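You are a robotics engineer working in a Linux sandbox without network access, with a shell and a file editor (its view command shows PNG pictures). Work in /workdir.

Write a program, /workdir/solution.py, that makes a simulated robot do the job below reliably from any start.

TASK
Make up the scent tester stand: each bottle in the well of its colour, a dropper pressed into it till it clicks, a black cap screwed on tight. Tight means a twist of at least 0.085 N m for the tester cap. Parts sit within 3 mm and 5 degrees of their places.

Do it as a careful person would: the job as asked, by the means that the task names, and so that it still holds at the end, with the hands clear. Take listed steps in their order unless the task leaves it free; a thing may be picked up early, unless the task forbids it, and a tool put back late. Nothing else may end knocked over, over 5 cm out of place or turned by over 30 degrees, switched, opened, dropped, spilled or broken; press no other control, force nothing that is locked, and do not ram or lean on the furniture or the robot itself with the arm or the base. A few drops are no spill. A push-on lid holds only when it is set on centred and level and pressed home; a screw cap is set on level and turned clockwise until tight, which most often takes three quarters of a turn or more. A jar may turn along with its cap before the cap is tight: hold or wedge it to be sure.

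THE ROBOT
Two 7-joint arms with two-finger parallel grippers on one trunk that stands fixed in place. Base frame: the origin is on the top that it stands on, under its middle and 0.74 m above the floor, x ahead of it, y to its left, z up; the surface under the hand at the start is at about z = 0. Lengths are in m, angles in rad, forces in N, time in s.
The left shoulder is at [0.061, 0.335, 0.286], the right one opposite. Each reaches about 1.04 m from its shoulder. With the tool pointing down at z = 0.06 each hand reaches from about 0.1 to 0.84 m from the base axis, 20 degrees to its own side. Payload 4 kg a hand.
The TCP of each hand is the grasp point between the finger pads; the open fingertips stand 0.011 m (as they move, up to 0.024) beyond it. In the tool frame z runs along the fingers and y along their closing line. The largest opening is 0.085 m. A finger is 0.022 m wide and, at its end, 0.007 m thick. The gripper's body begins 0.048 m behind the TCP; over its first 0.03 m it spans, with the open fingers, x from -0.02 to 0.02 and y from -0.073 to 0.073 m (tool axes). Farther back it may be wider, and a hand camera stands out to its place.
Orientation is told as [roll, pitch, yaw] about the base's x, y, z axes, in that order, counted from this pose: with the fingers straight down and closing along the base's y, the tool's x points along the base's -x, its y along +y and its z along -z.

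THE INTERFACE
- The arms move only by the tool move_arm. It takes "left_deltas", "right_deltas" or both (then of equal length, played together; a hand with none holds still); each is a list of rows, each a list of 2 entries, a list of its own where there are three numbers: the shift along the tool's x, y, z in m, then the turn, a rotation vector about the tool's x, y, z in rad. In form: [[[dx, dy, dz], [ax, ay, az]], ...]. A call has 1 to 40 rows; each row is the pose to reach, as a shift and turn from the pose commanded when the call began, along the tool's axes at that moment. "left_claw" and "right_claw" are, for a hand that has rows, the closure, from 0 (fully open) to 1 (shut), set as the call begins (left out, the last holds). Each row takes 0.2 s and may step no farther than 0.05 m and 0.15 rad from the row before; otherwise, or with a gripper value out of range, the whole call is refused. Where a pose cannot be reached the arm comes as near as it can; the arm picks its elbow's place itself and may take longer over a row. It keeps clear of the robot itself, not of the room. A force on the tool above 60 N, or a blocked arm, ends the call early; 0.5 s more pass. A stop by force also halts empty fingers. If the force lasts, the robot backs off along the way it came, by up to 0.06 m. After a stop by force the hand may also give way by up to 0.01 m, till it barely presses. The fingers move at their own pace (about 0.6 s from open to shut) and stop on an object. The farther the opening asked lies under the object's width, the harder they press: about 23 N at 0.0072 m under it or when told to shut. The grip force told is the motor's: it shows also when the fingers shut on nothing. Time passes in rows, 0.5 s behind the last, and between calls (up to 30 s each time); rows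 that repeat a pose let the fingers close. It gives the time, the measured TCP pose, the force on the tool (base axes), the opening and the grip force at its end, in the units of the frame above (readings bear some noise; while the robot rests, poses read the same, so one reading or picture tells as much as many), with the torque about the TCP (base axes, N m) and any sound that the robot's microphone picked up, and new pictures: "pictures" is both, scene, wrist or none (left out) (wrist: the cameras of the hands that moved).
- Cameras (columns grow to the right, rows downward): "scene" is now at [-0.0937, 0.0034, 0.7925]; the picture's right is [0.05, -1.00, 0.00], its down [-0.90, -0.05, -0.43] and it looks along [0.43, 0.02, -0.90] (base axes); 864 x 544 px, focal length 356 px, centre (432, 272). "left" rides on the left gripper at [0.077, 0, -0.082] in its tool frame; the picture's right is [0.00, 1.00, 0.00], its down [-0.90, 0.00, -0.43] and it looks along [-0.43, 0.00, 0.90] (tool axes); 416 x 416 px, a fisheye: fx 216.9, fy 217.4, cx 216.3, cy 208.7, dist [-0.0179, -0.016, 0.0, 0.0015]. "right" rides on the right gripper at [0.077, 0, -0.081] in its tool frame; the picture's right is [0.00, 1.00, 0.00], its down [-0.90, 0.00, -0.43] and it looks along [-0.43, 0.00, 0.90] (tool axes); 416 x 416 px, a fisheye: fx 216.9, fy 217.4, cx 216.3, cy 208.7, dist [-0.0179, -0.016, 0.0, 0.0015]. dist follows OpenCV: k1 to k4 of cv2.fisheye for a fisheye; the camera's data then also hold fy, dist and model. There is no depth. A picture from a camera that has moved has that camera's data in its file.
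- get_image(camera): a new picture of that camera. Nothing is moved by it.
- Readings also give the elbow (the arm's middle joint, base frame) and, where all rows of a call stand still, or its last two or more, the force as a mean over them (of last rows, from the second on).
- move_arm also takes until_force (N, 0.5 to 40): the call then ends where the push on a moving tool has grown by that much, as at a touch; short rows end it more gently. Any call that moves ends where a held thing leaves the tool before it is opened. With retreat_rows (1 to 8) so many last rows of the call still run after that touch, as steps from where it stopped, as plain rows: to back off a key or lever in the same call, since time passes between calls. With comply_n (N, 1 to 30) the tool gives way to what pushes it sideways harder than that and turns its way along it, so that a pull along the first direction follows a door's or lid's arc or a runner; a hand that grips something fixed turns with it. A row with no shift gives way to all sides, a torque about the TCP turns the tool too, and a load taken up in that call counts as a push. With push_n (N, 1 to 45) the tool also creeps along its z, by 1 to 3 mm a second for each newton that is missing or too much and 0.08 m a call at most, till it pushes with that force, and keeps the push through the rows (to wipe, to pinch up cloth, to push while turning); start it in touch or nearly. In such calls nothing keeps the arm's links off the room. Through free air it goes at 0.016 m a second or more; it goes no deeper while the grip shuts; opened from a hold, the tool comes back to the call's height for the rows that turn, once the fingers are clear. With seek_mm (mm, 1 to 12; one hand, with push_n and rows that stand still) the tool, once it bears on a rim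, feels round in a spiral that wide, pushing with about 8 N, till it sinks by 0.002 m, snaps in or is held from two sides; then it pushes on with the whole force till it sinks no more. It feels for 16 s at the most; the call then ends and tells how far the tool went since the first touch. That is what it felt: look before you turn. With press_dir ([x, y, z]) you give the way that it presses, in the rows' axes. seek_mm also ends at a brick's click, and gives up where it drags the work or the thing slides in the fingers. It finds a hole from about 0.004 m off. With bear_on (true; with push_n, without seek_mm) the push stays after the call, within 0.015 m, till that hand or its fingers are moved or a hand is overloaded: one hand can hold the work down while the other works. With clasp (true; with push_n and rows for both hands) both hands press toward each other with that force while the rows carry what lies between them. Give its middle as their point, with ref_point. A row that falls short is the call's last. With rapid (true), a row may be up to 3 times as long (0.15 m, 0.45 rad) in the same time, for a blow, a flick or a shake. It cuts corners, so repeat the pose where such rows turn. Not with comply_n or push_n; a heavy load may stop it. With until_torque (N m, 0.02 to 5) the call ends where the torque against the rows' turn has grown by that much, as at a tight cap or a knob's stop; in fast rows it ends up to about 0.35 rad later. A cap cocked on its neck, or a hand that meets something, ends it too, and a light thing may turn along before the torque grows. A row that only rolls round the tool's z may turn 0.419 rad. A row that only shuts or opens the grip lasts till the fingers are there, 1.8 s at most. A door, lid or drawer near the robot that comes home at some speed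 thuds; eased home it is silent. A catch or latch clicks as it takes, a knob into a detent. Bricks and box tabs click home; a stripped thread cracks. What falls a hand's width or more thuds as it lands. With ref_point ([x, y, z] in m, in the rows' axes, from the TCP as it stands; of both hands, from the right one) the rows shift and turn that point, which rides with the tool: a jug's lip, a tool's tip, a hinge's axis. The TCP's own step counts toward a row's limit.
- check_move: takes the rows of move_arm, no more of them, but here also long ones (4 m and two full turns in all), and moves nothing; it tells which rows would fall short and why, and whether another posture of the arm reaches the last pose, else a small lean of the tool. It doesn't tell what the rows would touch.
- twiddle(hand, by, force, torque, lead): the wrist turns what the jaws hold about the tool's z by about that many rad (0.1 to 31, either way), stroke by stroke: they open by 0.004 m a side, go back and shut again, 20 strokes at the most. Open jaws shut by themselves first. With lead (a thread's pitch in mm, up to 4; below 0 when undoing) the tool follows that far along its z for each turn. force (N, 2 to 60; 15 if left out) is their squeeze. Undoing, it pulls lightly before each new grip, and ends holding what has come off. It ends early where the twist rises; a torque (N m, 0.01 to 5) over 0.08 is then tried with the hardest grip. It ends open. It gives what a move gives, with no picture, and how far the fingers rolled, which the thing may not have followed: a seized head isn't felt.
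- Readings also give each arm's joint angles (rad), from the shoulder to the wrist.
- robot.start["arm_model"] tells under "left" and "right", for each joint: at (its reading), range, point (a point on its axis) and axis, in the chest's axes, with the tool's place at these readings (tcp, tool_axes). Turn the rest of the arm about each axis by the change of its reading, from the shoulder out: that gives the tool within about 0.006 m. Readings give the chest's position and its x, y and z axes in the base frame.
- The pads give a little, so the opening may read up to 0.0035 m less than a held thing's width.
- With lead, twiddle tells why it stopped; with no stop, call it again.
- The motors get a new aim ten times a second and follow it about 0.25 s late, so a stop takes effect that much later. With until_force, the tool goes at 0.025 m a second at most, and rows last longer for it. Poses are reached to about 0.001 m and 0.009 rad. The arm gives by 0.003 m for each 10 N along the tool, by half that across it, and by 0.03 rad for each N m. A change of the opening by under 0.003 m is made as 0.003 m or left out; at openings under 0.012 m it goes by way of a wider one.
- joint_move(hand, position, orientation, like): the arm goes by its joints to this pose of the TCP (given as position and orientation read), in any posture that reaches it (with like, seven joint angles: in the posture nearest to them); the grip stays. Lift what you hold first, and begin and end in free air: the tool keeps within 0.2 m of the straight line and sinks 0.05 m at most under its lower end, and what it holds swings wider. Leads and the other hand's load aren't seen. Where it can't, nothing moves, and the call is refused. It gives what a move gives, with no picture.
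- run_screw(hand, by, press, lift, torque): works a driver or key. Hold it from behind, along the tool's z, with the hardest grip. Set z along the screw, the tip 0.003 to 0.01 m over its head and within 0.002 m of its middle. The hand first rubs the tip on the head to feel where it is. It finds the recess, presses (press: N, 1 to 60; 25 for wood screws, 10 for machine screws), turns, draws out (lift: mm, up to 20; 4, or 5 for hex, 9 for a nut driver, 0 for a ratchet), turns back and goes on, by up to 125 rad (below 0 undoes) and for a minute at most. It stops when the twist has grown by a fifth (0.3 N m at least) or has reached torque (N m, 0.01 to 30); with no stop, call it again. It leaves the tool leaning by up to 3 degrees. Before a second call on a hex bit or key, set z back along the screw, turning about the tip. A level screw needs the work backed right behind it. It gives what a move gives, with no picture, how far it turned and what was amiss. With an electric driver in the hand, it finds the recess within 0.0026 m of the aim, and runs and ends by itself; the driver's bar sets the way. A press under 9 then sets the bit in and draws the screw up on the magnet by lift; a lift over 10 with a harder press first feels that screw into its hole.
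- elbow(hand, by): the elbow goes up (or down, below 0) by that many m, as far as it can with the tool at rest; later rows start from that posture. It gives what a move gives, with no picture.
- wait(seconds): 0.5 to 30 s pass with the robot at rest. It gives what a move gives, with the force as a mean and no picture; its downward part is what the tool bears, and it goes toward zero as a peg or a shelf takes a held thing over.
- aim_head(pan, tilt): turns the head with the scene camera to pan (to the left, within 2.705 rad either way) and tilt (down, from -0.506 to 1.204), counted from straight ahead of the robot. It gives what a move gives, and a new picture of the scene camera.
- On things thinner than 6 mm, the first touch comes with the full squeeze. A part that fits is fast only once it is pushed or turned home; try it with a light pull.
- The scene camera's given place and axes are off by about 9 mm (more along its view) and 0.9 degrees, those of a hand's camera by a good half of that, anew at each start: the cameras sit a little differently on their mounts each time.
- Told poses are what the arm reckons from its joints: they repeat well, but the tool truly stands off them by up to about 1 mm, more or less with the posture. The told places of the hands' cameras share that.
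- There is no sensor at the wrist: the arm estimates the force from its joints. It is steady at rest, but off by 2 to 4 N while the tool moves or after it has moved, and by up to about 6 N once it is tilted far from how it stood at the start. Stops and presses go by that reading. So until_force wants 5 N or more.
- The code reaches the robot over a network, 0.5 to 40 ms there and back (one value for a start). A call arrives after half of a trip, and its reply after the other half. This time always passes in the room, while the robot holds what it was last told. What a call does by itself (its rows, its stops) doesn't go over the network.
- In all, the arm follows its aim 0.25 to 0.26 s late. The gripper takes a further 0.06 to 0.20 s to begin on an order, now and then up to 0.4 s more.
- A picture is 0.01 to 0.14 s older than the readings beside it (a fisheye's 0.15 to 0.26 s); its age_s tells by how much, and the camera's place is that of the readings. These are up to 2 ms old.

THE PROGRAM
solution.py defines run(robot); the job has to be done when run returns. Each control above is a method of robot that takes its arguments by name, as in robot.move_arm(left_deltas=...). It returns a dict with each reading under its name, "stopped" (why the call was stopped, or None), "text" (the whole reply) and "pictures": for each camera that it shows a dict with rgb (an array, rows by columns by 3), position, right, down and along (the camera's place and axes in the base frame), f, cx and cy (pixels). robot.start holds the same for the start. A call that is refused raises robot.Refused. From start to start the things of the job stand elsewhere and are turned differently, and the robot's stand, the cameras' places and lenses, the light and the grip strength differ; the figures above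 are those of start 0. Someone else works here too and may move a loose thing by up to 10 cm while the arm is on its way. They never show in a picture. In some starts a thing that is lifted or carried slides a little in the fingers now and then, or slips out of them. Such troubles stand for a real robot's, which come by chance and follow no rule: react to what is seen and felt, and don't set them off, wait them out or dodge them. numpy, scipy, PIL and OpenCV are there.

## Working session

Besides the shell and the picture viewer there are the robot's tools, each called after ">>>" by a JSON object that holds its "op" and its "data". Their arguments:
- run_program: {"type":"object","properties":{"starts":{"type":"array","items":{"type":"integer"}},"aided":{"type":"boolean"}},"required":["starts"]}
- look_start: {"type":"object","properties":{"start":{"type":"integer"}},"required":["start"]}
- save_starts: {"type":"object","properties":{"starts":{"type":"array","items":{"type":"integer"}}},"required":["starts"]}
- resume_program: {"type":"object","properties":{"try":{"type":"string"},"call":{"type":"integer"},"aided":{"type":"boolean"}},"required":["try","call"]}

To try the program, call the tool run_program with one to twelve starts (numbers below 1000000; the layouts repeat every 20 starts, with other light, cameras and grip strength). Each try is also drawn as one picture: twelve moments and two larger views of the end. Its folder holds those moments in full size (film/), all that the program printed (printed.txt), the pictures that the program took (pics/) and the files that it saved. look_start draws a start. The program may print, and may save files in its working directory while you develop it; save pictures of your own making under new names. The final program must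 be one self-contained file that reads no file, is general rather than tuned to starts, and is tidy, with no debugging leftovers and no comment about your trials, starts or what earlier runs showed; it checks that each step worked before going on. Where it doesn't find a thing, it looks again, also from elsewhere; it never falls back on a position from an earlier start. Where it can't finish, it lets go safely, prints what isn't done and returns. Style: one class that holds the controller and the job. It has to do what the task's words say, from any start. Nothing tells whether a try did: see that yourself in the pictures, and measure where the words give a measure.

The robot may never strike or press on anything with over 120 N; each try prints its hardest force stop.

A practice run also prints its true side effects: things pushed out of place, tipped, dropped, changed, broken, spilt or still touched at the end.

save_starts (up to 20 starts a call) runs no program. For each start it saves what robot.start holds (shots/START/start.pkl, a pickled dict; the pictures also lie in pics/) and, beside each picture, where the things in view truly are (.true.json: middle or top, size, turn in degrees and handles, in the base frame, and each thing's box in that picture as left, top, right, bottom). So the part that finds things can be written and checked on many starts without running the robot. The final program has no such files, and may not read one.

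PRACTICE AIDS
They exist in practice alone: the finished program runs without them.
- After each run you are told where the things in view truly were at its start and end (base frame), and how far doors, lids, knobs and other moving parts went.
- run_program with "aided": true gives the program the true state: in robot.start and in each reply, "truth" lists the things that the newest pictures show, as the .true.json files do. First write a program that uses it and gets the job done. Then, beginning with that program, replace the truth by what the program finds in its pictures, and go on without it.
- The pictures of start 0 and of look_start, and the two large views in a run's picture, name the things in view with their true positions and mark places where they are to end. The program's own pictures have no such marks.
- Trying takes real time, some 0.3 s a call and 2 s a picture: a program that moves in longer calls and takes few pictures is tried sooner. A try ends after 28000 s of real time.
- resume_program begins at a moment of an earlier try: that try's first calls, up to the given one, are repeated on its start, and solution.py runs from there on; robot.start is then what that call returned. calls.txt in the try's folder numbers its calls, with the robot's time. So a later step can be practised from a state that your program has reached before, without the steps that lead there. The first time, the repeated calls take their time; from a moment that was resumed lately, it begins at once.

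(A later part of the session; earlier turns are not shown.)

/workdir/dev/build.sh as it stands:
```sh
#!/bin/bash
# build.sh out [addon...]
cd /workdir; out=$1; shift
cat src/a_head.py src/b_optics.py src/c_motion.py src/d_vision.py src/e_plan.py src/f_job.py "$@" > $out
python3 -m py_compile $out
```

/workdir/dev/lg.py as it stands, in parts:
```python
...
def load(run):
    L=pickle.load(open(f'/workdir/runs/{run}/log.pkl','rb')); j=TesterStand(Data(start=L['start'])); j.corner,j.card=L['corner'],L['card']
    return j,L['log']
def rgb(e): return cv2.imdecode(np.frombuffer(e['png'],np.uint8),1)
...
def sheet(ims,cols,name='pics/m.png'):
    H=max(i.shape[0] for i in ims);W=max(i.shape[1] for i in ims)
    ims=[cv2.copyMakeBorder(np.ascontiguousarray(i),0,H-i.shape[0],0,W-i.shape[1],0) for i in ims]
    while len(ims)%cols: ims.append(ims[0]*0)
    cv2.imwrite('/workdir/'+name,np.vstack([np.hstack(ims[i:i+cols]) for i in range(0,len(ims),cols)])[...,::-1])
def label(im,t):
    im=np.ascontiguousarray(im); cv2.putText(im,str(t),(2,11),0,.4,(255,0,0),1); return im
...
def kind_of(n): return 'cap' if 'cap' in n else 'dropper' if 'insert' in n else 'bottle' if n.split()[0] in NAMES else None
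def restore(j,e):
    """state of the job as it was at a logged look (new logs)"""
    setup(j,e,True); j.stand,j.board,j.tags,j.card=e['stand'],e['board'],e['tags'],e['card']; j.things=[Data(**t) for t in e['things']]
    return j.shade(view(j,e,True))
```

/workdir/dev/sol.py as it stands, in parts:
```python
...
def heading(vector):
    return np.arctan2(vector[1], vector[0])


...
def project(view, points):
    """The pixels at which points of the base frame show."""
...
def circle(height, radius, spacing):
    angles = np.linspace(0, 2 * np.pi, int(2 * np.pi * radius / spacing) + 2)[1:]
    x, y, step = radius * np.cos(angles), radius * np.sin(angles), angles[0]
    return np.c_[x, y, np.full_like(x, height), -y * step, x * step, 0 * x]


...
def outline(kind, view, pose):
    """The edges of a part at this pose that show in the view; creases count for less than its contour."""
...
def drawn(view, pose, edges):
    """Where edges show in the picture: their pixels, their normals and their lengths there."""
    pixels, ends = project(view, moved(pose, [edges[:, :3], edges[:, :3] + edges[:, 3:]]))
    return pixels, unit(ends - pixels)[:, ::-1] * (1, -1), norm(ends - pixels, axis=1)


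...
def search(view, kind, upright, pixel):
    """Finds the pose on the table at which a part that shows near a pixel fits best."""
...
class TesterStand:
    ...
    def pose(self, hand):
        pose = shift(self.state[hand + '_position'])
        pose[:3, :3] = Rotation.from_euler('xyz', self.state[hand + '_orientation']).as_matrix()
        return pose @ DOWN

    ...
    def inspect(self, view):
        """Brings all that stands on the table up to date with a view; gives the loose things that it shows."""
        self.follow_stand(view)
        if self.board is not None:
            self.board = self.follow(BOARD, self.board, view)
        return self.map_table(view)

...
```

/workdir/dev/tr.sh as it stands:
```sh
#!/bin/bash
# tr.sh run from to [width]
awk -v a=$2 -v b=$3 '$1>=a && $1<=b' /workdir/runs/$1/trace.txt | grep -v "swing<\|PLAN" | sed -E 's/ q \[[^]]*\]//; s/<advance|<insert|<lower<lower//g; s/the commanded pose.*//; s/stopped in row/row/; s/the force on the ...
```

```bash
cd /workdir; awk '$1>=1180 && $1<=1270' runs/014_start19/trace.txt | grep -v "sink<\|glide l" | cut -c1-260
```

```text
 1180.8    glide<feel_to<hand_over l dt 1.5 [0.3899, 0.0957, 0.182] w 0.0435 F [-1.5, 1.0, 1.3] q [-0.02, 0.42, -0.08, 2.19, -1.1, 0.86, 0.83]  {'until_force': 10.0} 
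 1182.4    set_opening<hand_over<advance l dt 1.6 [0.3899, 0.0957, 0.1823] w 0.0253 F [-1.1, -0.3, 2.5] q [-0.02, 0.42, -0.08, 2.19, -1.1, 0.86, 0.83]   
 1183.5    set_opening<let_go<hand_over r dt 1.1 [0.3904, 0.0607, 0.1662] w 0.0431 F [0.5, 1.1, -2.1] q [0.48, 0.51, -0.0, 2.08, -1.42, 0.68, -0.82]   
 1184.6    glide<reach<hand_over r dt 1.1 [0.3892, 0.0097, 0.214] w 0.0431 F [1.8, 0.6, -0.4] q [0.4, 0.37, 0.06, 2.09, -1.22, 0.82, -0.97]   
 1185.6 LOOK 122 left hand_over
 1186.8 LOOK 123 right hand_over
 1186.8 HELD left cap 2 change [0.1, 0.0, 0.4] err [0.1, 0.2, 0.3] tilt 44.6 45
 1191.2    swing<park<travel r dt 4.4 [0.3807, -0.4276, 0.5713] w 0.0431 F [1.2, 0.8, -0.8] q [-0.29, -0.25, 0.0, 1.35, 0.01, 1.5, -0.98] dq 0.01  
 1196.2    swing<travel<attempt l dt 5.0 [0.2012, -0.0434, 0.18] w 0.0256 F [-0.6, 6.6, 3.5] q [1.23, 0.37, 0.02, 1.85, 0.0, 0.94, -0.62] dq 0.02  
 1197.2 LOOK 124 left line_up
 1197.2 HELD left cap 1 change [0.0, 0.0, 0.1] err [-0.4, -0.3, 0.2] tilt 0.6 7
 1197.2 FOLLOW stand 124 [-1.6, -5.0, 0.0]
 1198.3    glide<reach<go_on l dt 1.1 [0.2028, -0.0551, 0.1587] w 0.0253 F [4.1, 3.7, 11.9] q [1.22, 0.41, 0.02, 1.86, -0.01, 0.86, -0.64]   
 1198.3 SETBACK RuntimeError('the left hand fell short: None') ['advance', 'insert', 'insert', 'line_up', 'line_up', 'go_on', 'reach']
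 1200.6    swing<travel<attempt l dt 2.3 [0.1994, -0.0522, 0.1792] w 0.0253 F [0.0, 2.2, 0.7] q [1.22, 0.38, -0.01, 1.83, 0.01, 0.93, -1.19] dq 0.01  
 1201.6 LOOK 125 left line_up
 1201.6 HELD left cap 1 change [-0.0, 0.0, 1.4] err [-2.4, 0.1, -3.1] tilt 0.4 30
 1202.7    glide<reach<go_on l dt 1.1 [0.2037, -0.0542, 0.1612] w 0.0253 F [5.7, 2.7, 10.0] q [1.2, 0.41, -0.01, 1.86, 0.0, 0.86, -1.18]   
 1202.7 SETBACK RuntimeError('the left hand fell short: None') ['advance', 'insert', 'insert', 'line_up', 'line_up', 'go_on', 'reach']
 1205.0    swing<travel<attempt l dt 2.3 [0.1992, -0.053, 0.1798] w 0.0253 F [-1.0, 3.1, 2.2] q [1.22, 0.38, -0.0, 1.83, 0.0, 0.93, -1.71] dq 0.00  
 1206.0 LOOK 126 left line_up
 1206.0 HELD left cap 1 change [0.0, -0.0, -0.0] err [-2.5, 0.1, -4.8] tilt 0.2 44
 1206.0 FOLLOW stand 126 [-5.7, -0.1, 0.0]
 1207.1    glide<reach<go_on l dt 1.1 [0.1937, -0.0526, 0.1559] w 0.0253 F [0.8, 2.1, 3.4] q [1.23, 0.41, -0.0, 1.88, -0.0, 0.85, -1.73]   
 1208.1 LOOK 127 left line_up
 1208.1 HELD left cap 1 change [-0.0, 0.0, 0.0] err [-2.1, 0.5, -4.4] tilt 0.2 44
 1209.0    glide<reach<go_on l dt 0.9 [0.1932, -0.0541, 0.1562] w 0.0253 F [3.0, 2.1, 5.9] q [1.23, 0.41, 0.0, 1.87, 0.0, 0.86, -1.73]   
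 1209.0 AIM cap tester cap well 3 miss [-1.7, -2.0] tilt 44
 1212.7    glide<lower<lower l dt 0.9 [0.1914, -0.0538, 0.142] w 0.0253 F [0.5, -0.5, 0.6] q [1.24, 0.44, -0.0, 1.89, 0.0, 0.82, -1.73]   
 1215.7    glide<lower<lower l dt 0.9 [0.1939, -0.0528, 0.1419] w 0.0253 F [-1.5, -2.6, 2.8] q [1.23, 0.44, -0.0, 1.89, -0.0, 0.82, -1.72]   
 1218.7    glide<lower<lower l dt 0.9 [0.1923, -0.0515, 0.1433] w 0.0253 F [1.0, -1.6, 1.3] q [1.24, 0.43, 0.0, 1.9, 0.0, 0.82, -1.73]   
 1222.6    glide<lower<lower l dt 1.7 [0.195, -0.0541, 0.1439] w 0.0253 F [-0.7, 1.8, 0.1] q [1.24, 0.44, 0.0, 1.87, 0.01, 0.84, -1.73]   
 1225.7    glide<lower<lower l dt 0.9 [0.1928, -0.0552, 0.1414] w 0.0253 F [-0.2, 2.4, 2.2] q [1.24, 0.44, 0.0, 1.88, 0.0, 0.82, -1.74]   
 1229.6    glide<lower<lower l dt 1.7 [0.1928, -0.0505, 0.141] w 0.0253 F [-1.2, 0.4, 3.3] q [1.23, 0.43, 0.0, 1.91, -0.0, 0.8, -1.73]   
 1238.9    press<lower<lower l dt 7.2 [0.1912, -0.056, 0.1328] w 0.0253 F [-1.8, 1.7, 2.0] q [1.25, 0.45, 0.01, 1.9, 0.0, 0.79, -1.74]  {'push_n': 10.0, 'seek_mm': 5.0} ['the left tool went since the first touch: [-0.0017, -0.0043, -0.0055]', 'stopped in row 5
 1238.9 LOWERED cap height 11.5
 1238.9 SETBACK RuntimeError('the cap does not go into its place') ['advance', 'insert', 'insert', 'lower', 'lower']
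 1239.8    glide<rise<recover l dt 0.9 [0.1916, -0.0559, 0.1797] w 0.0253 F [-0.1, 2.6, 0.7] q [1.25, 0.38, 0.01, 1.83, 0.0, 0.93, -1.74]   
 1245.1    swing<travel<attempt l dt 5.3 [0.3153, -0.0336, 0.2071] w 0.0253 F [0.3, 1.9, 0.7] q [0.32, 0.51, -0.45, 1.71, -0.32, 1.02, -0.17] dq 0.02  
 1249.2    swing<travel<attempt l dt 4.1 [0.3033, 0.0477, 0.1715] w 0.0253 F [-0.6, 1.1, 0.8] q [-0.08, 0.66, -0.67, 1.85, -0.3, 1.02, 1.01] dq 0.00  
 1253.3    swing<travel<attempt l dt 4.1 [0.2752, 0.1056, 0.1798] w 0.0253 F [0.5, 0.8, -0.6] q [-0.48, 0.83, -0.9, 2.0, -0.28, 1.03, 2.18] dq 0.02  
 1254.3 LOOK 128 left set_down
 1256.0    glide<reach<set_down l dt 1.7 [0.2712, 0.103, 0.0768] w 0.0253 F [-2.8, 2.2, 55.1] q [-0.4, 1.1, -0.77, 2.0, -0.19, 0.84, 2.3]   
 1256.0 SETBACK RuntimeError('the left hand fell short: None') ['advance', 'set_down', 'reach']
 1257.2    glide<rise<recover l dt 1.2 [0.2723, 0.1013, 0.1597] w 0.0253 F [-0.4, 1.7, 0.0] q [-0.45, 0.87, -0.88, 2.01, -0.26, 0.96, 2.18]   
 1259.5    swing<travel<attempt l dt 2.3 [0.2517, 0.0901, 0.1803] w 0.0253 F [-1.8, -0.3, 0.7] q [0.04, 0.93, -0.8, 1.61, -0.03, 1.52, 2.32] dq 0.02  
 1260.5 LOOK 129 left set_down
 1262.4    glide<reach<set_down l dt 1.9 [0.2511, 0.0905, 0.078] w 0.0253 F [-1.8, 3.0, 0.1] q [0.07, 1.13, -0.73, 1.63, 0.07, 1.35, 2.37]   ['stops so far: 1, the hardest at 60 N', 'stopped in row 4 (left hand): the force on the tool passed its limit at 60 N 
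 1262.4 SETBACK RuntimeError('the left hand fell short: stopped in row 4 (left hand): the force on the tool passed its limit at 60 N (the readings are from after the  ['advance', 'set_down', 'reach']
 1263.6    glide<rise<recover l dt 1.2 [0.2511, 0.0903, 0.1806] w 0.0253 F [-1.7, 3.6, 0.1] q [0.03, 0.95, -0.82, 1.61, -0.03, 1.52, 2.31]   ['stops so far: 1, the hardest at 60 N']
 1265.7    swing<travel<attempt l dt 2.1 [0.3362, 0.1057, 0.1798] w 0.0253 F [-2.9, 1.7, 1.6] q [-0.19, 0.74, -0.44, 1.8, -0.5, 1.26, 2.43] dq 0.00  ['stops so far: 1, the hardest at 60 N']
 1266.7 LOOK 130 left set_down
 1268.3    glide<reach<set_down l dt 1.6 [0.3322, 0.1007, 0.0771] w 0.0253 F [-3.5, 1.5, 51.2] q [-0.17, 0.99, -0.42, 1.81, -0.47, 1.08, 2.56]   ['stops so far: 1, the hardest at 60 N']
 1268.3 SETBACK RuntimeError('the left hand fell short: None') ['advance', 'set_down', 'reach']
 1269.5    glide<rise<recover l dt 1.2 [0.3324, 0.1016, 0.1596] w 0.0253 F [-1.1, 2.8, 1.4] q [-0.18, 0.78, -0.44, 1.82, -0.49, 1.21, 2.45]   ['stops so far: 1, the hardest at 60 N']
```

```bash
cd /workdir; grep -n "SETBACK\|SEATED" runs/014_start1/trace.txt | cut -c1-140; awk '$1>=595 && $1<=720' runs/014_start1/trace.txt | sed -E 's/ q \[[^]]*\]//' | cut -c1-200
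```

```text
60:  125.2 SEATED bottle 3
88:  159.3 SEATED bottle 1
123:  201.5 SEATED bottle 0
152:  236.4 SEATED bottle 4
182:  271.7 SEATED bottle 2
230:  339.1 SEATED dropper 2
274:  401.2 SEATED dropper 4
322:  473.8 SEATED dropper 3
367:  543.4 SEATED dropper 1
434:  661.9 SETBACK RuntimeError('no hand got over a dropper') ['advance', 'close_in']
472:  737.0 SETBACK RuntimeError('no hand got over a dropper') ['advance', 'close_in']
499:  796.4 SETBACK RuntimeError('no hand got over a dropper') ['advance', 'close_in']
517:  824.7 SETBACK RuntimeError('the grip on the dropper is 0.0 mm wide') ['advance', 'pick', 'pick']
565:  890.0 SEATED dropper 0
633: 1092.5 SETBACK RuntimeError('the cap did not get tight') ['advance', 'insert', 'insert', 'screw_cap']
659: 1176.0 SEATED cap 4
723: 1269.5 SETBACK RuntimeError('the cap does not go into its place') ['advance', 'insert', 'insert', 'lower', 'lower']
750: 1353.4 SEATED cap 2
805: 1483.0 SEATED cap 3
862: 1617.7 SEATED cap 1
942: 1784.9 SEATED cap 0
  598.9    swing<park<travel r dt 4.6 [0.3805, -0.428, 0.5712] w 0.0393 F [1.7, 1.9, -0.2] dq 0.03  
  602.2    swing<travel<attempt l dt 3.3 [0.4311, 0.1007, 0.1797] w 0.0225 F [0.5, -2.0, -1.0] dq 0.01  
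  603.1    set_opening<close_in<advance l dt 0.9 [0.4309, 0.1006, 0.1793] w 0.0283 F [0.1, -1.3, -0.5]   
  604.1 LOOK 83 left close_in
  604.1 PLAN dropper [0.435, 0.106, 0.008] left well 0 cost 0.90 lean 12 open 0.028 pass True off [0.0175, 0.0, 0.0187]
  609.0    swing<travel<attempt l dt 4.9 [0.428, 0.1143, 0.1735] w 0.0283 F [1.1, 0.1, -3.1] dq 0.01  
  613.1    swing<travel<attempt l dt 4.1 [0.4409, 0.1168, 0.1804] w 0.0283 F [-1.0, 0.8, -2.2] dq 0.05  
  614.2 LOOK 84 left close_in
  614.2 PLAN dropper [0.44, 0.113, 0.008] left well 0 cost 0.90 lean 12 open 0.028 pass True off [0.0175, -0.0, 0.0187]
  619.2    swing<travel<attempt l dt 5.0 [0.428, 0.1147, 0.173] w 0.0283 F [-0.6, -1.9, -0.2] dq 0.01  
  623.5    swing<travel<attempt l dt 4.3 [0.4325, 0.1023, 0.1798] w 0.0283 F [-0.6, -1.1, -0.8] dq 0.01  
  624.5 LOOK 85 left close_in
  624.5 PLAN dropper [0.434, 0.107, 0.008] left well 0 cost 0.93 lean 12 open 0.028 pass True off [0.0175, 0.0, 0.0187]
  630.0    swing<travel<attempt l dt 5.5 [0.4303, 0.1165, 0.1732] w 0.0283 F [0.4, -0.5, -0.7] dq 0.01  
  634.8    swing<travel<attempt l dt 4.8 [0.4428, 0.1161, 0.1796] w 0.0283 F [0.2, -2.3, -0.6] dq 0.01  
  635.8 LOOK 86 left close_in
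  635.8 PLAN dropper [0.439, 0.112, 0.008] left well 0 cost 0.93 lean 12 open 0.028 pass True off [0.0175, 0.0, 0.0187]
  641.3    swing<travel<attempt l dt 5.5 [0.4301, 0.1159, 0.1727] w 0.0283 F [0.1, 1.5, 0.1] dq 0.02  
  646.1    swing<travel<attempt l dt 4.8 [0.4318, 0.1018, 0.18] w 0.0283 F [0.9, -1.2, -0.7] dq 0.00  
  647.1 LOOK 87 left close_in
  647.1 PLAN dropper [0.433, 0.108, 0.008] left well 0 cost 0.93 lean 12 open 0.028 pass True off [0.0175, -0.0, 0.0187]
  652.7    swing<travel<attempt l dt 5.6 [0.4305, 0.1167, 0.1729] w 0.0283 F [2.7, -1.1, 0.2] dq 0.01  
  657.5    swing<travel<attempt l dt 4.8 [0.4438, 0.1163, 0.1801] w 0.0283 F [1.0, -0.3, 0.6] dq 0.03  
  658.5 LOOK 88 left close_in
  658.5 PLAN dropper [0.434, 0.107, 0.008] left well 0 cost 0.71 lean 12 open 0.028 pass True off [0.0175, 0.0, 0.0187]
  660.9    glide<reach<go_on l dt 2.4 [0.4437, 0.1172, 0.0627] w 0.0283 F [-1.2, -0.5, -0.3]   
  661.9 LOOK 89 left close_in
  661.9 PLAN dropper [0.44, 0.115, 0.008] left well 0 cost 0.91 lean 12 open 0.028 pass True off [0.0175, 0.0, 0.0187]
  661.9 SETBACK RuntimeError('no hand got over a dropper') ['advance', 'close_in']
  664.2    glide<rise<recover l dt 2.3 [0.4434, 0.1166, 0.1801] w 0.0283 F [-1.4, 0.1, -2.5]   
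  664.2 PLAN dropper [0.44, 0.115, 0.008] left well 0 cost 0.92 lean 12 open 0.028 pass True off [0.0175, 0.0, 0.0187]
  669.0    swing<travel<attempt l dt 4.8 [0.4311, 0.1176, 0.1731] w 0.0283 F [-0.6, 0.8, 0.2] dq 0.04  
  673.6    swing<travel<attempt l dt 4.6 [0.4326, 0.104, 0.1798] w 0.0283 F [0.7, 1.6, -0.4] dq 0.03  
  674.7 LOOK 90 left close_in
  674.7 PLAN dropper [0.442, 0.116, 0.008] left well 0 cost 0.70 lean 12 open 0.028 pass True off [0.0175, 0.0, 0.0187]
  677.0    glide<reach<go_on l dt 2.3 [0.4343, 0.1064, 0.0625] w 0.0283 F [-0.2, -1.5, -0.2]   
  678.0 LOOK 91 left close_in
  678.0 PLAN dropper [0.436, 0.104, 0.008] left well 0 cost 0.87 lean 12 open 0.028 pass True off [0.0175, 0.0, 0.0187]
  680.4    glide<rise<travel l dt 2.4 [0.4333, 0.1057, 0.1801] w 0.0283 F [0.0, -0.3, -0.3]   
  684.3    swing<travel<attempt l dt 3.9 [0.4281, 0.1147, 0.1745] w 0.0283 F [2.3, -0.8, 0.6] dq 0.03  
  688.2    swing<travel<attempt l dt 3.9 [0.4393, 0.117, 0.1794] w 0.0283 F [-0.8, -0.8, -0.3] dq 0.04  
  689.2 LOOK 92 left close_in
  689.2 PLAN dropper [0.44, 0.113, 0.008] left well 0 cost 0.89 lean 12 open 0.028 pass True off [0.0175, 0.0, 0.0187]
  693.9    swing<travel<attempt l dt 4.7 [0.4269, 0.1131, 0.1731] w 0.0283 F [1.1, -1.9, 0.4] dq 0.00  
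  698.0    swing<travel<attempt l dt 4.1 [0.4335, 0.1021, 0.1801] w 0.0283 F [0.1, -0.8, -0.4] dq 0.01  
  699.0 LOOK 93 left close_in
  699.0 PLAN dropper [0.439, 0.113, 0.008] left well 0 cost 0.70 lean 12 open 0.028 pass True off [0.0175, 0.0, 0.0187]
  701.3    glide<reach<go_on l dt 2.3 [0.4322, 0.1006, 0.0622] w 0.0283 F [0.5, -2.2, 0.9]   
  702.4 LOOK 94 left close_in
  702.4 PLAN dropper [0.433, 0.106, 0.008] left well 0 cost 1.13 lean 12 open 0.028 pass True off [-0.0175, -0.0, 0.0187]
  704.8    glide<rise<travel l dt 2.4 [0.4327, 0.1007, 0.1802] w 0.0283 F [1.6, -0.8, -1.5]   
  707.1    swing<travel<attempt l dt 2.3 [0.4421, 0.1154, 0.1798] w 0.0283 F [0.9, -0.3, 0.4] dq 0.00  
  708.1 LOOK 95 left close_in
  708.1 PLAN dropper [0.434, 0.106, 0.008] left well 0 cost 0.94 lean 12 open 0.028 pass True off [0.0175, 0.0, 0.0187]
  714.0    swing<travel<attempt l dt 5.9 [0.4427, 0.1161, 0.1804] w 0.0283 F [-1.7, 0.1, -2.0] dq 0.03  
  719.0    swing<travel<attempt l dt 5.0 [0.4422, 0.1164, 0.1802] w 0.0283 F [-0.8, -0.3, -1.7] dq 0.04  
  720.0 LOOK 96 left close_in
  720.0 PLAN dropper [0.436, 0.107, 0.008] left well 0 cost 0.70 lean 12 open 0.028 pass True off [0.0175, 0.0, 0.0187]
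```

```bash
cd /workdir/dev; ./build.sh dev/sol.py; cat > t_d1.py <<'EOF'
from lg import *
j,L=load('014_start1')
ims=[]
for i in (83,84,85,86,88,89,91,94):
    e=L[i]; v=restore(j,e)
    t=[t for t in e['truth'] if kind_of(t['name'])=='dropper' and t['centre'][2]<0.03]
    t=min(t,key=lambda t:norm(np.array(t['centre'])-(0.437,0.11,0)))
    px=project(v,np.array(t['centre']))
    j.inspect(v)
    th=min([x for x in j.things if x.kind=='dropper'],key=lambda x:norm(x.pose[:3,3]-t['centre']))
    print(i,t['centre'],t['yaw'],t['tilt'],'est',th.pose[:3,3].round(4),round(np.degrees(heading(th.pose[:3,2]))),th.clues.round(1))
    s=5; r=40
    x0,y0=int(px[0])-r,int(px[1])-r
    crop=cv2.resize(cv2.getRectSubPix(rgb(e),(2*r,2*r),(x0+r-.5,y0+r-.5)),None,fx=s,fy=s,interpolation=cv2.INTER_CUBIC)
    p=drawn(v,th.pose,outline('dropper',v,th.pose))[0]
    for q in p[::2]: cv2.circle(crop,tuple(np.int32((q-(x0,y0)+.5)*s)),1,(255,0,0),-1)
    ims.append(label(crop,i))
sheet(ims,4)
EOF
OMP_NUM_THREADS=1 python3 t_d1.py
```

```text
83 [0.439, 0.113, 0.01] -62.0 65 est [0.435  0.1058 0.0076] -119 [-0.2 -2.  -1.9]
84 [0.439, 0.113, 0.01] -62.0 65 est [0.4395 0.1128 0.0076] 58 [ 0.9  0.6 -1.4]
85 [0.439, 0.113, 0.01] -62.0 65 est [0.4336 0.1072 0.0076] -137 [-1.7 -1.6 -1.3]
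86 [0.439, 0.113, 0.01] -62.0 65 est [0.4393 0.1123 0.0076] 56 [ 1.2  2.1 -1.4]
88 [0.439, 0.113, 0.01] -62.0 65 est [0.4345 0.1074 0.0076] -134 [ 0.   0.6 -0.7]
89 [0.439, 0.113, 0.01] -62.0 65 est [0.4404 0.1145 0.0076] 54 [ 4.6  6.6 -2.1]
91 [0.439, 0.113, 0.01] -62.0 65 est [0.4362 0.1044 0.0076] -105 [-1.8 -6.8 -1.5]
94 [0.439, 0.113, 0.01] -62.0 65 est [0.4329 0.1061 0.0076] -135 [-3.9 -3.8 -2. ]
```

View /workdir/pics/m.png

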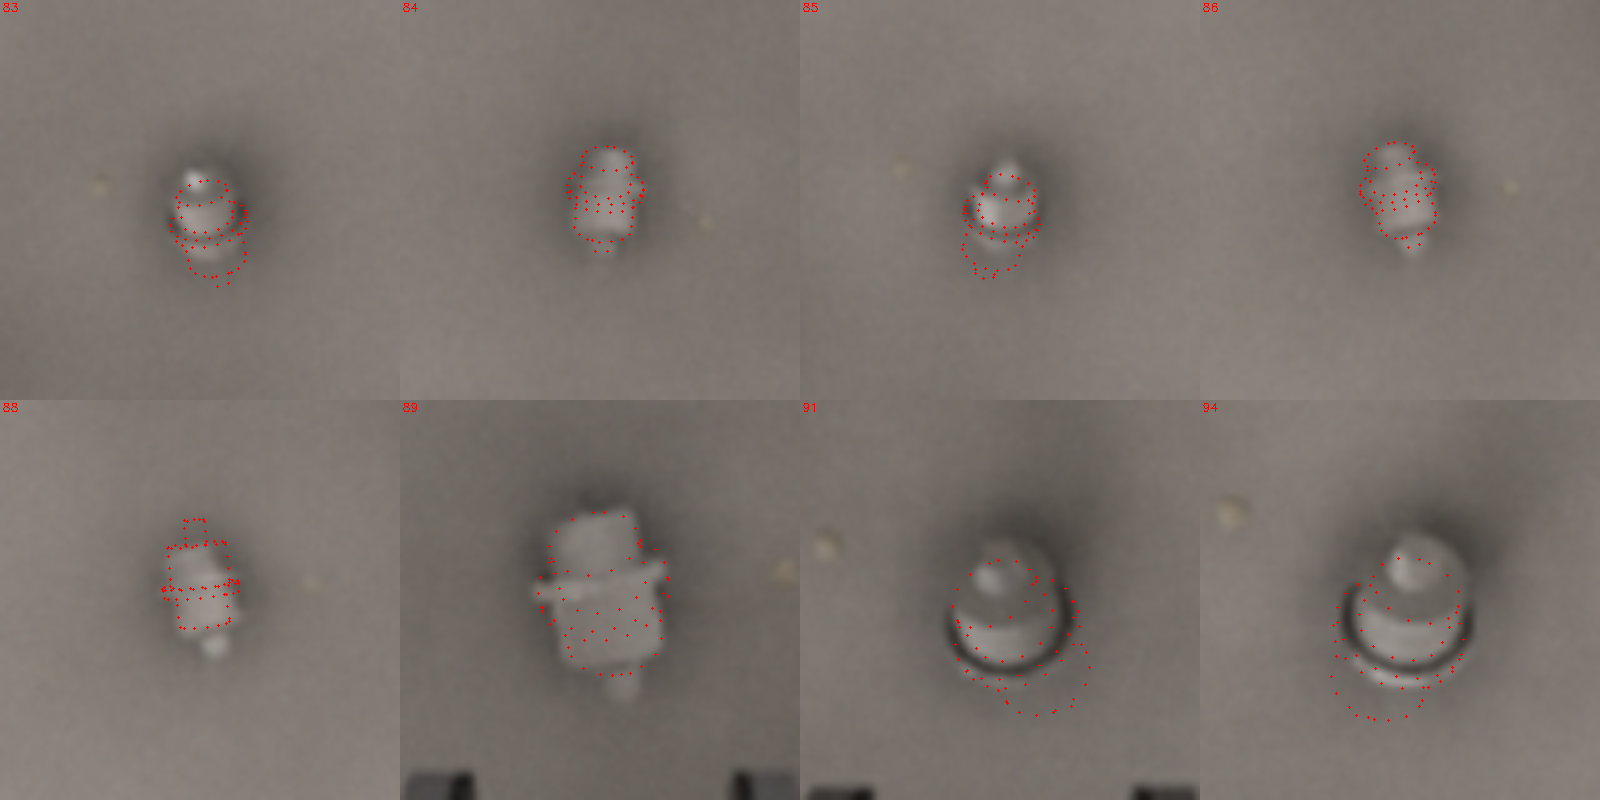

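```bash
cd /workdir; dev/tr.sh 014_start1 543 600 200; dev/tr.sh 014_start1 796 850 200; cd dev; cat > t_d2.py <<'EOF'
from lg import *
import glob,collections
for run in sorted(glob.glob('/workdir/runs/01[24]_start*')):
    run=run.split('/')[-1]
    try: j,L=load(run)
    except Exception as e: continue
    seen=collections.OrderedDict()
    for i,e in enumerate(L):
        for t in e['truth'] or []:
            k=kind_of(t['name'])
            if k and t['centre'][2]<0.04:
                tl=t['tilt']
                ok = (k=='bottle' and tl<3) or (k=='cap' and abs(tl-90)<3) or (k=='dropper' and abs(tl-102)<3)
                if not ok: seen.setdefault((k,tl,tuple(np.round(t['centre'],2))),i)
    n=collections.Counter(kind_of(t['name']) for t in {(t['name'],tuple(np.round(t['centre'],3))):t for e in L[:14] for t in e['truth']}.values())
    print(run,dict(n),[(k[0],k[1],[float(x) for x in k[2]],i) for k,i in seen.items()][:6])
EOF
OMP_NUM_THREADS=1 python3 t_d2.py
```

```text
 543.4 set_opening<let_go l dt 1.0 [0.2864, 0.083, 0.1168] w 0.0225 F [0.4, 0.5, 0.3] 
 543.4 SEATED dropper 1
 544.3 glide<rise<recover l dt 0.9 [0.2865, 0.0826, 0.1808] w 0.0225 F [-1.6, -1.3, -0.8] 
 547.7 set_opening<close_in r dt 0.9 [0.3867, -0.2254, 0.1797] w 0.0344 F [0.5, -0.4, 1.7] 
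 548.7 LOOK 75 right close_in
 551.8 glide<reach<go_on r dt 3.1 [0.3854, -0.2275, 0.0609] w 0.0344 F [0.3, 0.7, 1.4] 
 552.9 set_opening<close_in r dt 1.1 [0.3852, -0.2275, 0.0608] w 0.0504 F [0.3, 0.8, 1.5] 
 553.9 LOOK 76 right close_in
 557.2 glide<rise<travel r dt 3.3 [0.3843, -0.2282, 0.1803] w 0.0504 F [0.0, -0.2, -0.1] 
 560.4 set_opening<close_in r dt 1.0 [0.3884, -0.233, 0.1799] w 0.0344 F [-0.8, 0.5, -0.2] 
 561.4 LOOK 77 right close_in
 566.2 set_opening<close_in r dt 1.0 [0.3843, -0.2254, 0.18] w 0.0504 F [-0.8, -0.9, -0.9] 
 567.2 LOOK 78 right close_in
 570.4 glide<reach<go_on r dt 3.2 [0.3831, -0.225, 0.0587] w 0.0504 F [0.4, -0.4, 0.1] 
 571.4 LOOK 79 right close_in
 574.0 glide<reach<go_on r dt 2.6 [0.3845, -0.2241, 0.0585] w 0.0504 F [0.9, 0.4, -0.2] 
 574.0 PICK dropper dropper insert well None err [0.5, 0.6, 0.6] clues [30.65, 20.58, -8.06] yaw 34 -20.0
 575.9 glide<feel_to<pick r dt 1.9 [0.3831, -0.2245, 0.0258] w 0.0504 F [0.9, 0.1, 2.3] {'until_force': 10.0} 
 577.0 set_opening<pick<pick r dt 1.1 [0.3829, -0.2245, 0.0257] w 0.0239 F [1.0, 0.1, 2.3] 
 578.5 glide<reach<pick r dt 1.5 [0.3847, -0.2252, 0.1813] w 0.0239 F [0.0, -0.1, -1.0] 
 579.5 LOOK 80 right pick
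 579.5 HELD right dropper 1 change [0.0, 0.0, 0.0] err [-0.5, -0.1, -2.0] tilt 102.4 111
 587.3 LOOK 81 right set_down
 589.3 glide<reach<set_down r dt 2.0 [0.441, 0.1197, 0.0494] w 0.0239 F [-0.5, 0.1, 0.5] 
 590.6 glide<set_down r dt 1.3 [0.4397, 0.1208, 0.0304] w 0.0239 F [-0.3, -0.6, 1.5] {'until_force': 7.0} 
 591.7 set_opening<let_go<set_down r dt 1.1 [0.4397, 0.1208, 0.0305] w 0.0393 F [-0.2, -0.6, 1.6] 
 593.2 glide<reach<set_down r dt 1.5 [0.4396, 0.1194, 0.1802] w 0.0393 F [-0.3, -0.6, -0.9] 
 594.3 LOOK 82 right set_down
 796.4 LOOK 104 right close_in
 796.4 SETBACK RuntimeError('no hand got over a dropper') ['advance', 'close_in']
 805.1 LOOK 105 left close_in
 815.2 LOOK 106 left close_in
 817.8 glide<reach<go_on l dt 2.6 [0.4324, 0.1033, 0.0624] w 0.0283 F [-0.4, -0.6, -1.5] 
 818.8 LOOK 107 left close_in
 820.6 glide<reach<go_on l dt 1.8 [0.4319, 0.0989, 0.0625] w 0.0283 F [0.6, -1.6, 1.0] 
 820.6 PICK dropper dropper insert well None err [-2.9, -0.2, 2.1] clues [0.89, 1.76, -1.18] yaw 64 -62.0
 822.5 glide<feel_to<pick l dt 1.9 [0.4326, 0.0985, 0.0292] w 0.0283 F [-0.2, 0.8, -0.3] {'until_force': 10.0} 
 823.6 set_opening<pick<pick l dt 1.1 [0.4326, 0.0985, 0.0292] w 0.0 F [-1.3, 0.0, 0.4] 
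 824.7 set_opening<pick<pick l dt 1.1 [0.4326, 0.0985, 0.0292] w 0.0279 F [-1.3, 0.0, 0.4] 
 824.7 SETBACK RuntimeError('the grip on the dropper is 0.0 mm wide') ['advance', 'pick', 'pick']
 827.0 glide<rise<recover l dt 2.3 [0.4323, 0.0977, 0.18] w 0.0279 F [-0.6, -1.9, 1.2] 
 830.0 set_opening<look_at<look_over l dt 1.3 [0.403, 0.0904, 0.1796] w 0.0853 F [0.0, 0.6, -1.7] 
 831.0 LOOK 108 left look_at
 840.0 set_opening<close_in l dt 1.2 [0.5387, 0.1362, 0.1792] w 0.0275 F [1.2, -0.9, 1.3] 
 841.0 LOOK 109 left close_in
 843.8 glide<reach<go_on l dt 2.8 [0.5385, 0.1364, 0.0659] w 0.0275 F [-2.4, -0.1, -0.9] 
 844.8 LOOK 110 left close_in
 846.3 glide<reach<go_on l dt 1.5 [0.5384, 0.1363, 0.0647] w 0.0279 F [0.5, 0.3, -0.2] 
 846.3 PICK dropper dropper insert well None err [-0.4, 0.0, -0.1] clues [-12.91, -41.64, -9.52] yaw -107 165.0
 848.2 glide<feel_to<pick l dt 1.9 [0.539, 0.1371, 0.0311] w 0.0279 F [-0.8, -0.5, 0.5] {'until_force': 10.0} 
 849.1 set_opening<pick<pick l dt 0.9 [0.539, 0.1372, 0.031] w 0.0111 F [0.3, 0.3, 0.2] 
012_start2 {None: 1, 'bottle': 5, 'dropper': 5, 'cap': 5} []
012_start3 {None: 1, 'bottle': 5, 'dropper': 5, 'cap': 5} []
012_start4 {None: 1, 'bottle': 5, 'dropper': 5, 'cap': 5} []
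012_start5 {None: 2, 'bottle': 5, 'dropper': 5, 'cap': 5} []
012_start6 {None: 1, 'bottle': 5, 'dropper': 5, 'cap': 5} []
012_start7 {None: 1, 'bottle': 5, 'dropper': 5, 'cap': 5} []
012_start8 {None: 1, 'bottle': 5, 'dropper': 5, 'cap': 5} []
012_start9 {None: 1, 'bottle': 5, 'dropper': 5, 'cap': 5} [('bottle', 90, [0.26, 0.36, 0.02], 40), ('bottle', 90, [0.32, 0.27, 0.02], 45)]
014_start0 {None: 1, 'bottle': 5, 'dropper': 5, 'cap': 5} []
014_start1 {None: 1, 'bottle': 5, 'dropper': 5, 'cap': 5} [('dropper', 65, [0.44, 0.11, 0.01], 82)]
014_start10 {None: 1, 'bottle': 5, 'dropper': 5, 'cap': 5} []
014_start11 {None: 2, 'bottle': 5, 'dropper': 5, 'cap': 5} []
014_start12 {None: 1, 'bottle': 5, 'dropper': 5, 'cap': 5} []
014_start13 {None: 1, 'bottle': 5, 'dropper': 5, 'cap': 5} []
014_start14 {None: 2, 'bottle': 5, 'dropper': 5, 'cap': 5} []
014_start15 {None: 1, 'bottle': 5, 'dropper': 5, 'cap': 5} []
014_start16 {None: 1, 'bottle': 5, 'dropper': 5, 'cap': 5} []
014_start17 {None: 1, 'bottle': 5, 'dropper': 5, 'cap': 5} []
014_start18 {None: 1, 'bottle': 5, 'dropper': 5, 'cap': 5} []
014_start19 {None: 1, 'bottle': 5, 'dropper': 5, 'cap': 5} [('bottle', 90, [0.32, 0.22, 0.02], 98), ('dropper', 90, [0.32, 0.18, 0.02], 98)]
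```

```bash
cd /workdir/dev; cat > t_hop.py <<'EOF'
import re,glob,numpy as np
rows=[];H=[]
for f in sorted(glob.glob('/workdir/runs/01[24]_start*/trace.txt')):
    L=open(f).read().split('\n')
    for i,l in enumerate(L):
        m=re.search(r'AIM dropper .* miss \[(.*)\] tilt (\d+)',l)
        if not m or int(m.group(2))>6: continue
        miss=np.array(eval(m.group(1)))
        if np.abs(miss).max()>6: continue
        P=lambda s:np.array(eval(re.search(r'dt [\d.]+ (\[.*?\])',s).group(1)))*1000
        k=i-1
        while ' dt ' not in L[k]: k-=1
        p0=P(L[k]); out=[]; k=i+1
        while 'LOWERED' not in L[k]:
            if 'until_force' in L[k] and ('until_force' not in L[k+1]):
                p=P(L[k]); out.append((*(miss+p[:2]-p0[:2]).round(1),round(p[2]-p0[2]+34,1)))
            k+=1
        if len(out)>1: print(f.split('/')[-2],l.split()[0],miss,[tuple(float(x) for x in o) for o in out])
        rows+=out; H.append(float(L[k].split()[-1]))
r=np.array(rows); d=np.hypot(r[:,0],r[:,1])
for a,b in ((0,.5),(.5,1),(1,1.5),(1.5,2),(2,2.5),(2.5,3),(3,9)):
    s=(d>=a)&(d<b); print(a,b,s.sum(),'in',(r[s,2]<4.5).sum())
print(np.sort(H).round(1).tolist()); print(np.sort(r[r[:,2]>=4,2]).tolist())
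EOF
python3 t_hop.py
```

```text
014_start0 458.4 [ 1.6 -3.2] [(1.4, -2.9, 7.5), (0.7, -4.8, 7.8), (1.3, -1.7, 7.7), (-0.1, -3.2, 7.3), (3.0, -2.6, 7.8), (2.6, -4.7, 7.7), (-0.3, -1.7, 7.1)]
014_start10 315.1 [-0.8  2.2] [(-0.6, 1.9, 6.0), (-1.3, 3.9, 5.8), (1.0, -0.3, 0.8)]
014_start10 452.5 [ 2.5 -1.2] [(2.9, -0.9, 6.8), (1.5, -1.8, 6.7), (2.9, 1.1, 6.5), (-0.3, -1.0, -0.2)]
014_start11 330.2 [ 1.  -0.9] [(2.0, 0.2, 7.3), (0.0, 0.9, 1.7)]
014_start11 477.8 [0.2 2.9] [(0.8, 3.5, 8.1), (-1.8, 2.0, 7.8), (1.4, 3.8, 7.9), (-1.6, 3.6, 7.9), (1.5, 1.0, 2.1)]
014_start12 441.3 [ 1.  -1.6] [(1.5, -2.6, 8.1), (-1.6, -1.5, 2.3)]
014_start13 307.4 [-2.7  2.2] [(-1.5, 1.7, 7.7), (-3.4, 2.2, 8.1), (-0.6, 1.3, 7.7), (-1.8, 3.9, 7.9), (-1.2, -0.6, 7.2), (-4.0, 1.4, 7.4), (0.0, 3.0, 7.5)]
014_start13 468.0 [ 1.3 -2.8] [(0.6, -2.2, 6.7), (-0.1, -3.4, 6.7), (2.0, -0.6, 6.7), (-1.1, -1.2, 6.4), (2.7, -2.8, 7.0), (1.0, -4.0, 6.9), (0.4, -0.3, 6.2)]
014_start14 319.5 [-0.7  1.9] [(-0.1, 1.8, 7.2), (-2.1, 1.9, 7.0), (1.5, 1.0, 5.9), (-1.6, 4.1, 6.8), (0.3, -0.7, 5.9), (-1.6, 0.1, 5.9), (0.6, 3.6, 6.4)]
014_start14 493.9 [ 4.  -1.1] [(3.9, -1.6, 6.7), (1.3, -1.0, 0.9)]
014_start15 355.2 [-0.1 -1.9] [(0.1, -1.0, 7.7), (0.1, -4.4, 8.4), (1.5, -1.1, 7.0), (-1.5, -1.2, 7.7), (2.3, -2.2, 7.8), (1.5, -4.3, 8.3), (-0.7, -0.4, 7.5)]
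014_start15 540.5 [2.3 2.6] [(3.3, 3.0, 8.0), (1.3, -0.1, 2.6)]
014_start16 349.8 [-2.3 -0.2] [(-1.9, -0.7, 8.0), (-3.3, -3.3, 8.1), (0.1, 1.3, 3.0)]
014_start16 481.4 [-1.4  2.4] [(-0.9, 3.3, 8.2), (-1.3, 0.1, 8.1), (0.6, 3.7, 8.0), (-2.8, 2.5, 7.9), (1.5, 1.9, 2.3)]
014_start17 321.6 [ 2.2 -2.4] [(2.7, -3.2, 8.2), (0.7, -1.0, 2.5)]
014_start17 469.4 [-3.2 -0.6] [(-3.5, -0.7, 6.6), (-5.5, -2.1, 6.5), (-1.8, -0.5, 5.6), (-5.9, -0.0, 6.3), (-1.9, -2.1, 5.2), (-3.6, -3.4, 5.9), (-4.4, 1.0, 6.1)]
014_start18 340.1 [-2.1  2.1] [(-1.1, 2.9, 8.2), (-3.8, 1.4, 8.1), (-0.0, 3.4, 8.1), (-3.8, 3.3, 7.9), (-0.0, 1.2, 2.6)]
014_start18 480.7 [-0.2 -2.7] [(-0.5, -4.0, 8.5), (-0.8, -1.7, 2.8)]
014_start19 455.8 [ 0.5 -1.9] [(1.3, -2.8, 5.7), (0.0, -4.3, 5.8), (1.9, -0.5, -0.1)]
0 0.5 7 in 7
0.5 1 22 in 19
1 1.5 22 in 18
1.5 2 22 in 13
2 2.5 9 in 2
2.5 3 5 in 2
3 9 43 in 0
[-0.0, 0.5, 0.5, 0.5, 0.6, 0.7, 0.8, 0.8, 0.9, 0.9, 1.0, 1.0, 1.1, 1.2, 1.2, 1.2, 1.3, 1.3, 1.3, 1.3, 1.3, 1.3, 1.3, 1.3, 1.4, 1.4, 1.4, 1.4, 1.5, 1.5, 1.5, 1.5, 1.5, 1.6, 1.6, 1.6, 1.6, 1.6, 1.7, 1.7, 1.7, 1.7, 1.7, 1.9, 1.9, 1.9, 1.9, 1.9, 2.0, 2.0, 2.1, 2.2, 2.2, 2.2, 2.2, 2.4, 2.4, 2.4, 2.5, 2.5, 2.6, 2.6, 2.6, 2.7, 3.0, 3.0, 3.5]
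[4.3, 5.2, 5.6, 5.7, 5.8, 5.8, 5.9, 5.9, 5.9, 5.9, 6.0, 6.1, 6.2, 6.3, 6.4, 6.4, 6.5, 6.5, 6.6, 6.7, 6.7, 6.7, 6.7, 6.7, 6.8, 6.8, 6.9, 7.0, 7.0, 7.0, 7.1, 7.2, 7.2, 7.3, 7.3, 7.4, 7.5, 7.5, 7.5, 7.7, 7.7, 7.7, 7.7, 7.7, 7.7, 7.8, 7.8, 7.8, 7.8, 7.9, 7.9, 7.9, 7.9, 7.9, 8.0, 8.0, 8.0, 8.1, 8.1, 8.1, 8.1, 8.1, 8.1, 8.1, 8.2, 8.2, 8.2, 8.3, 8.4, 8.5]
```

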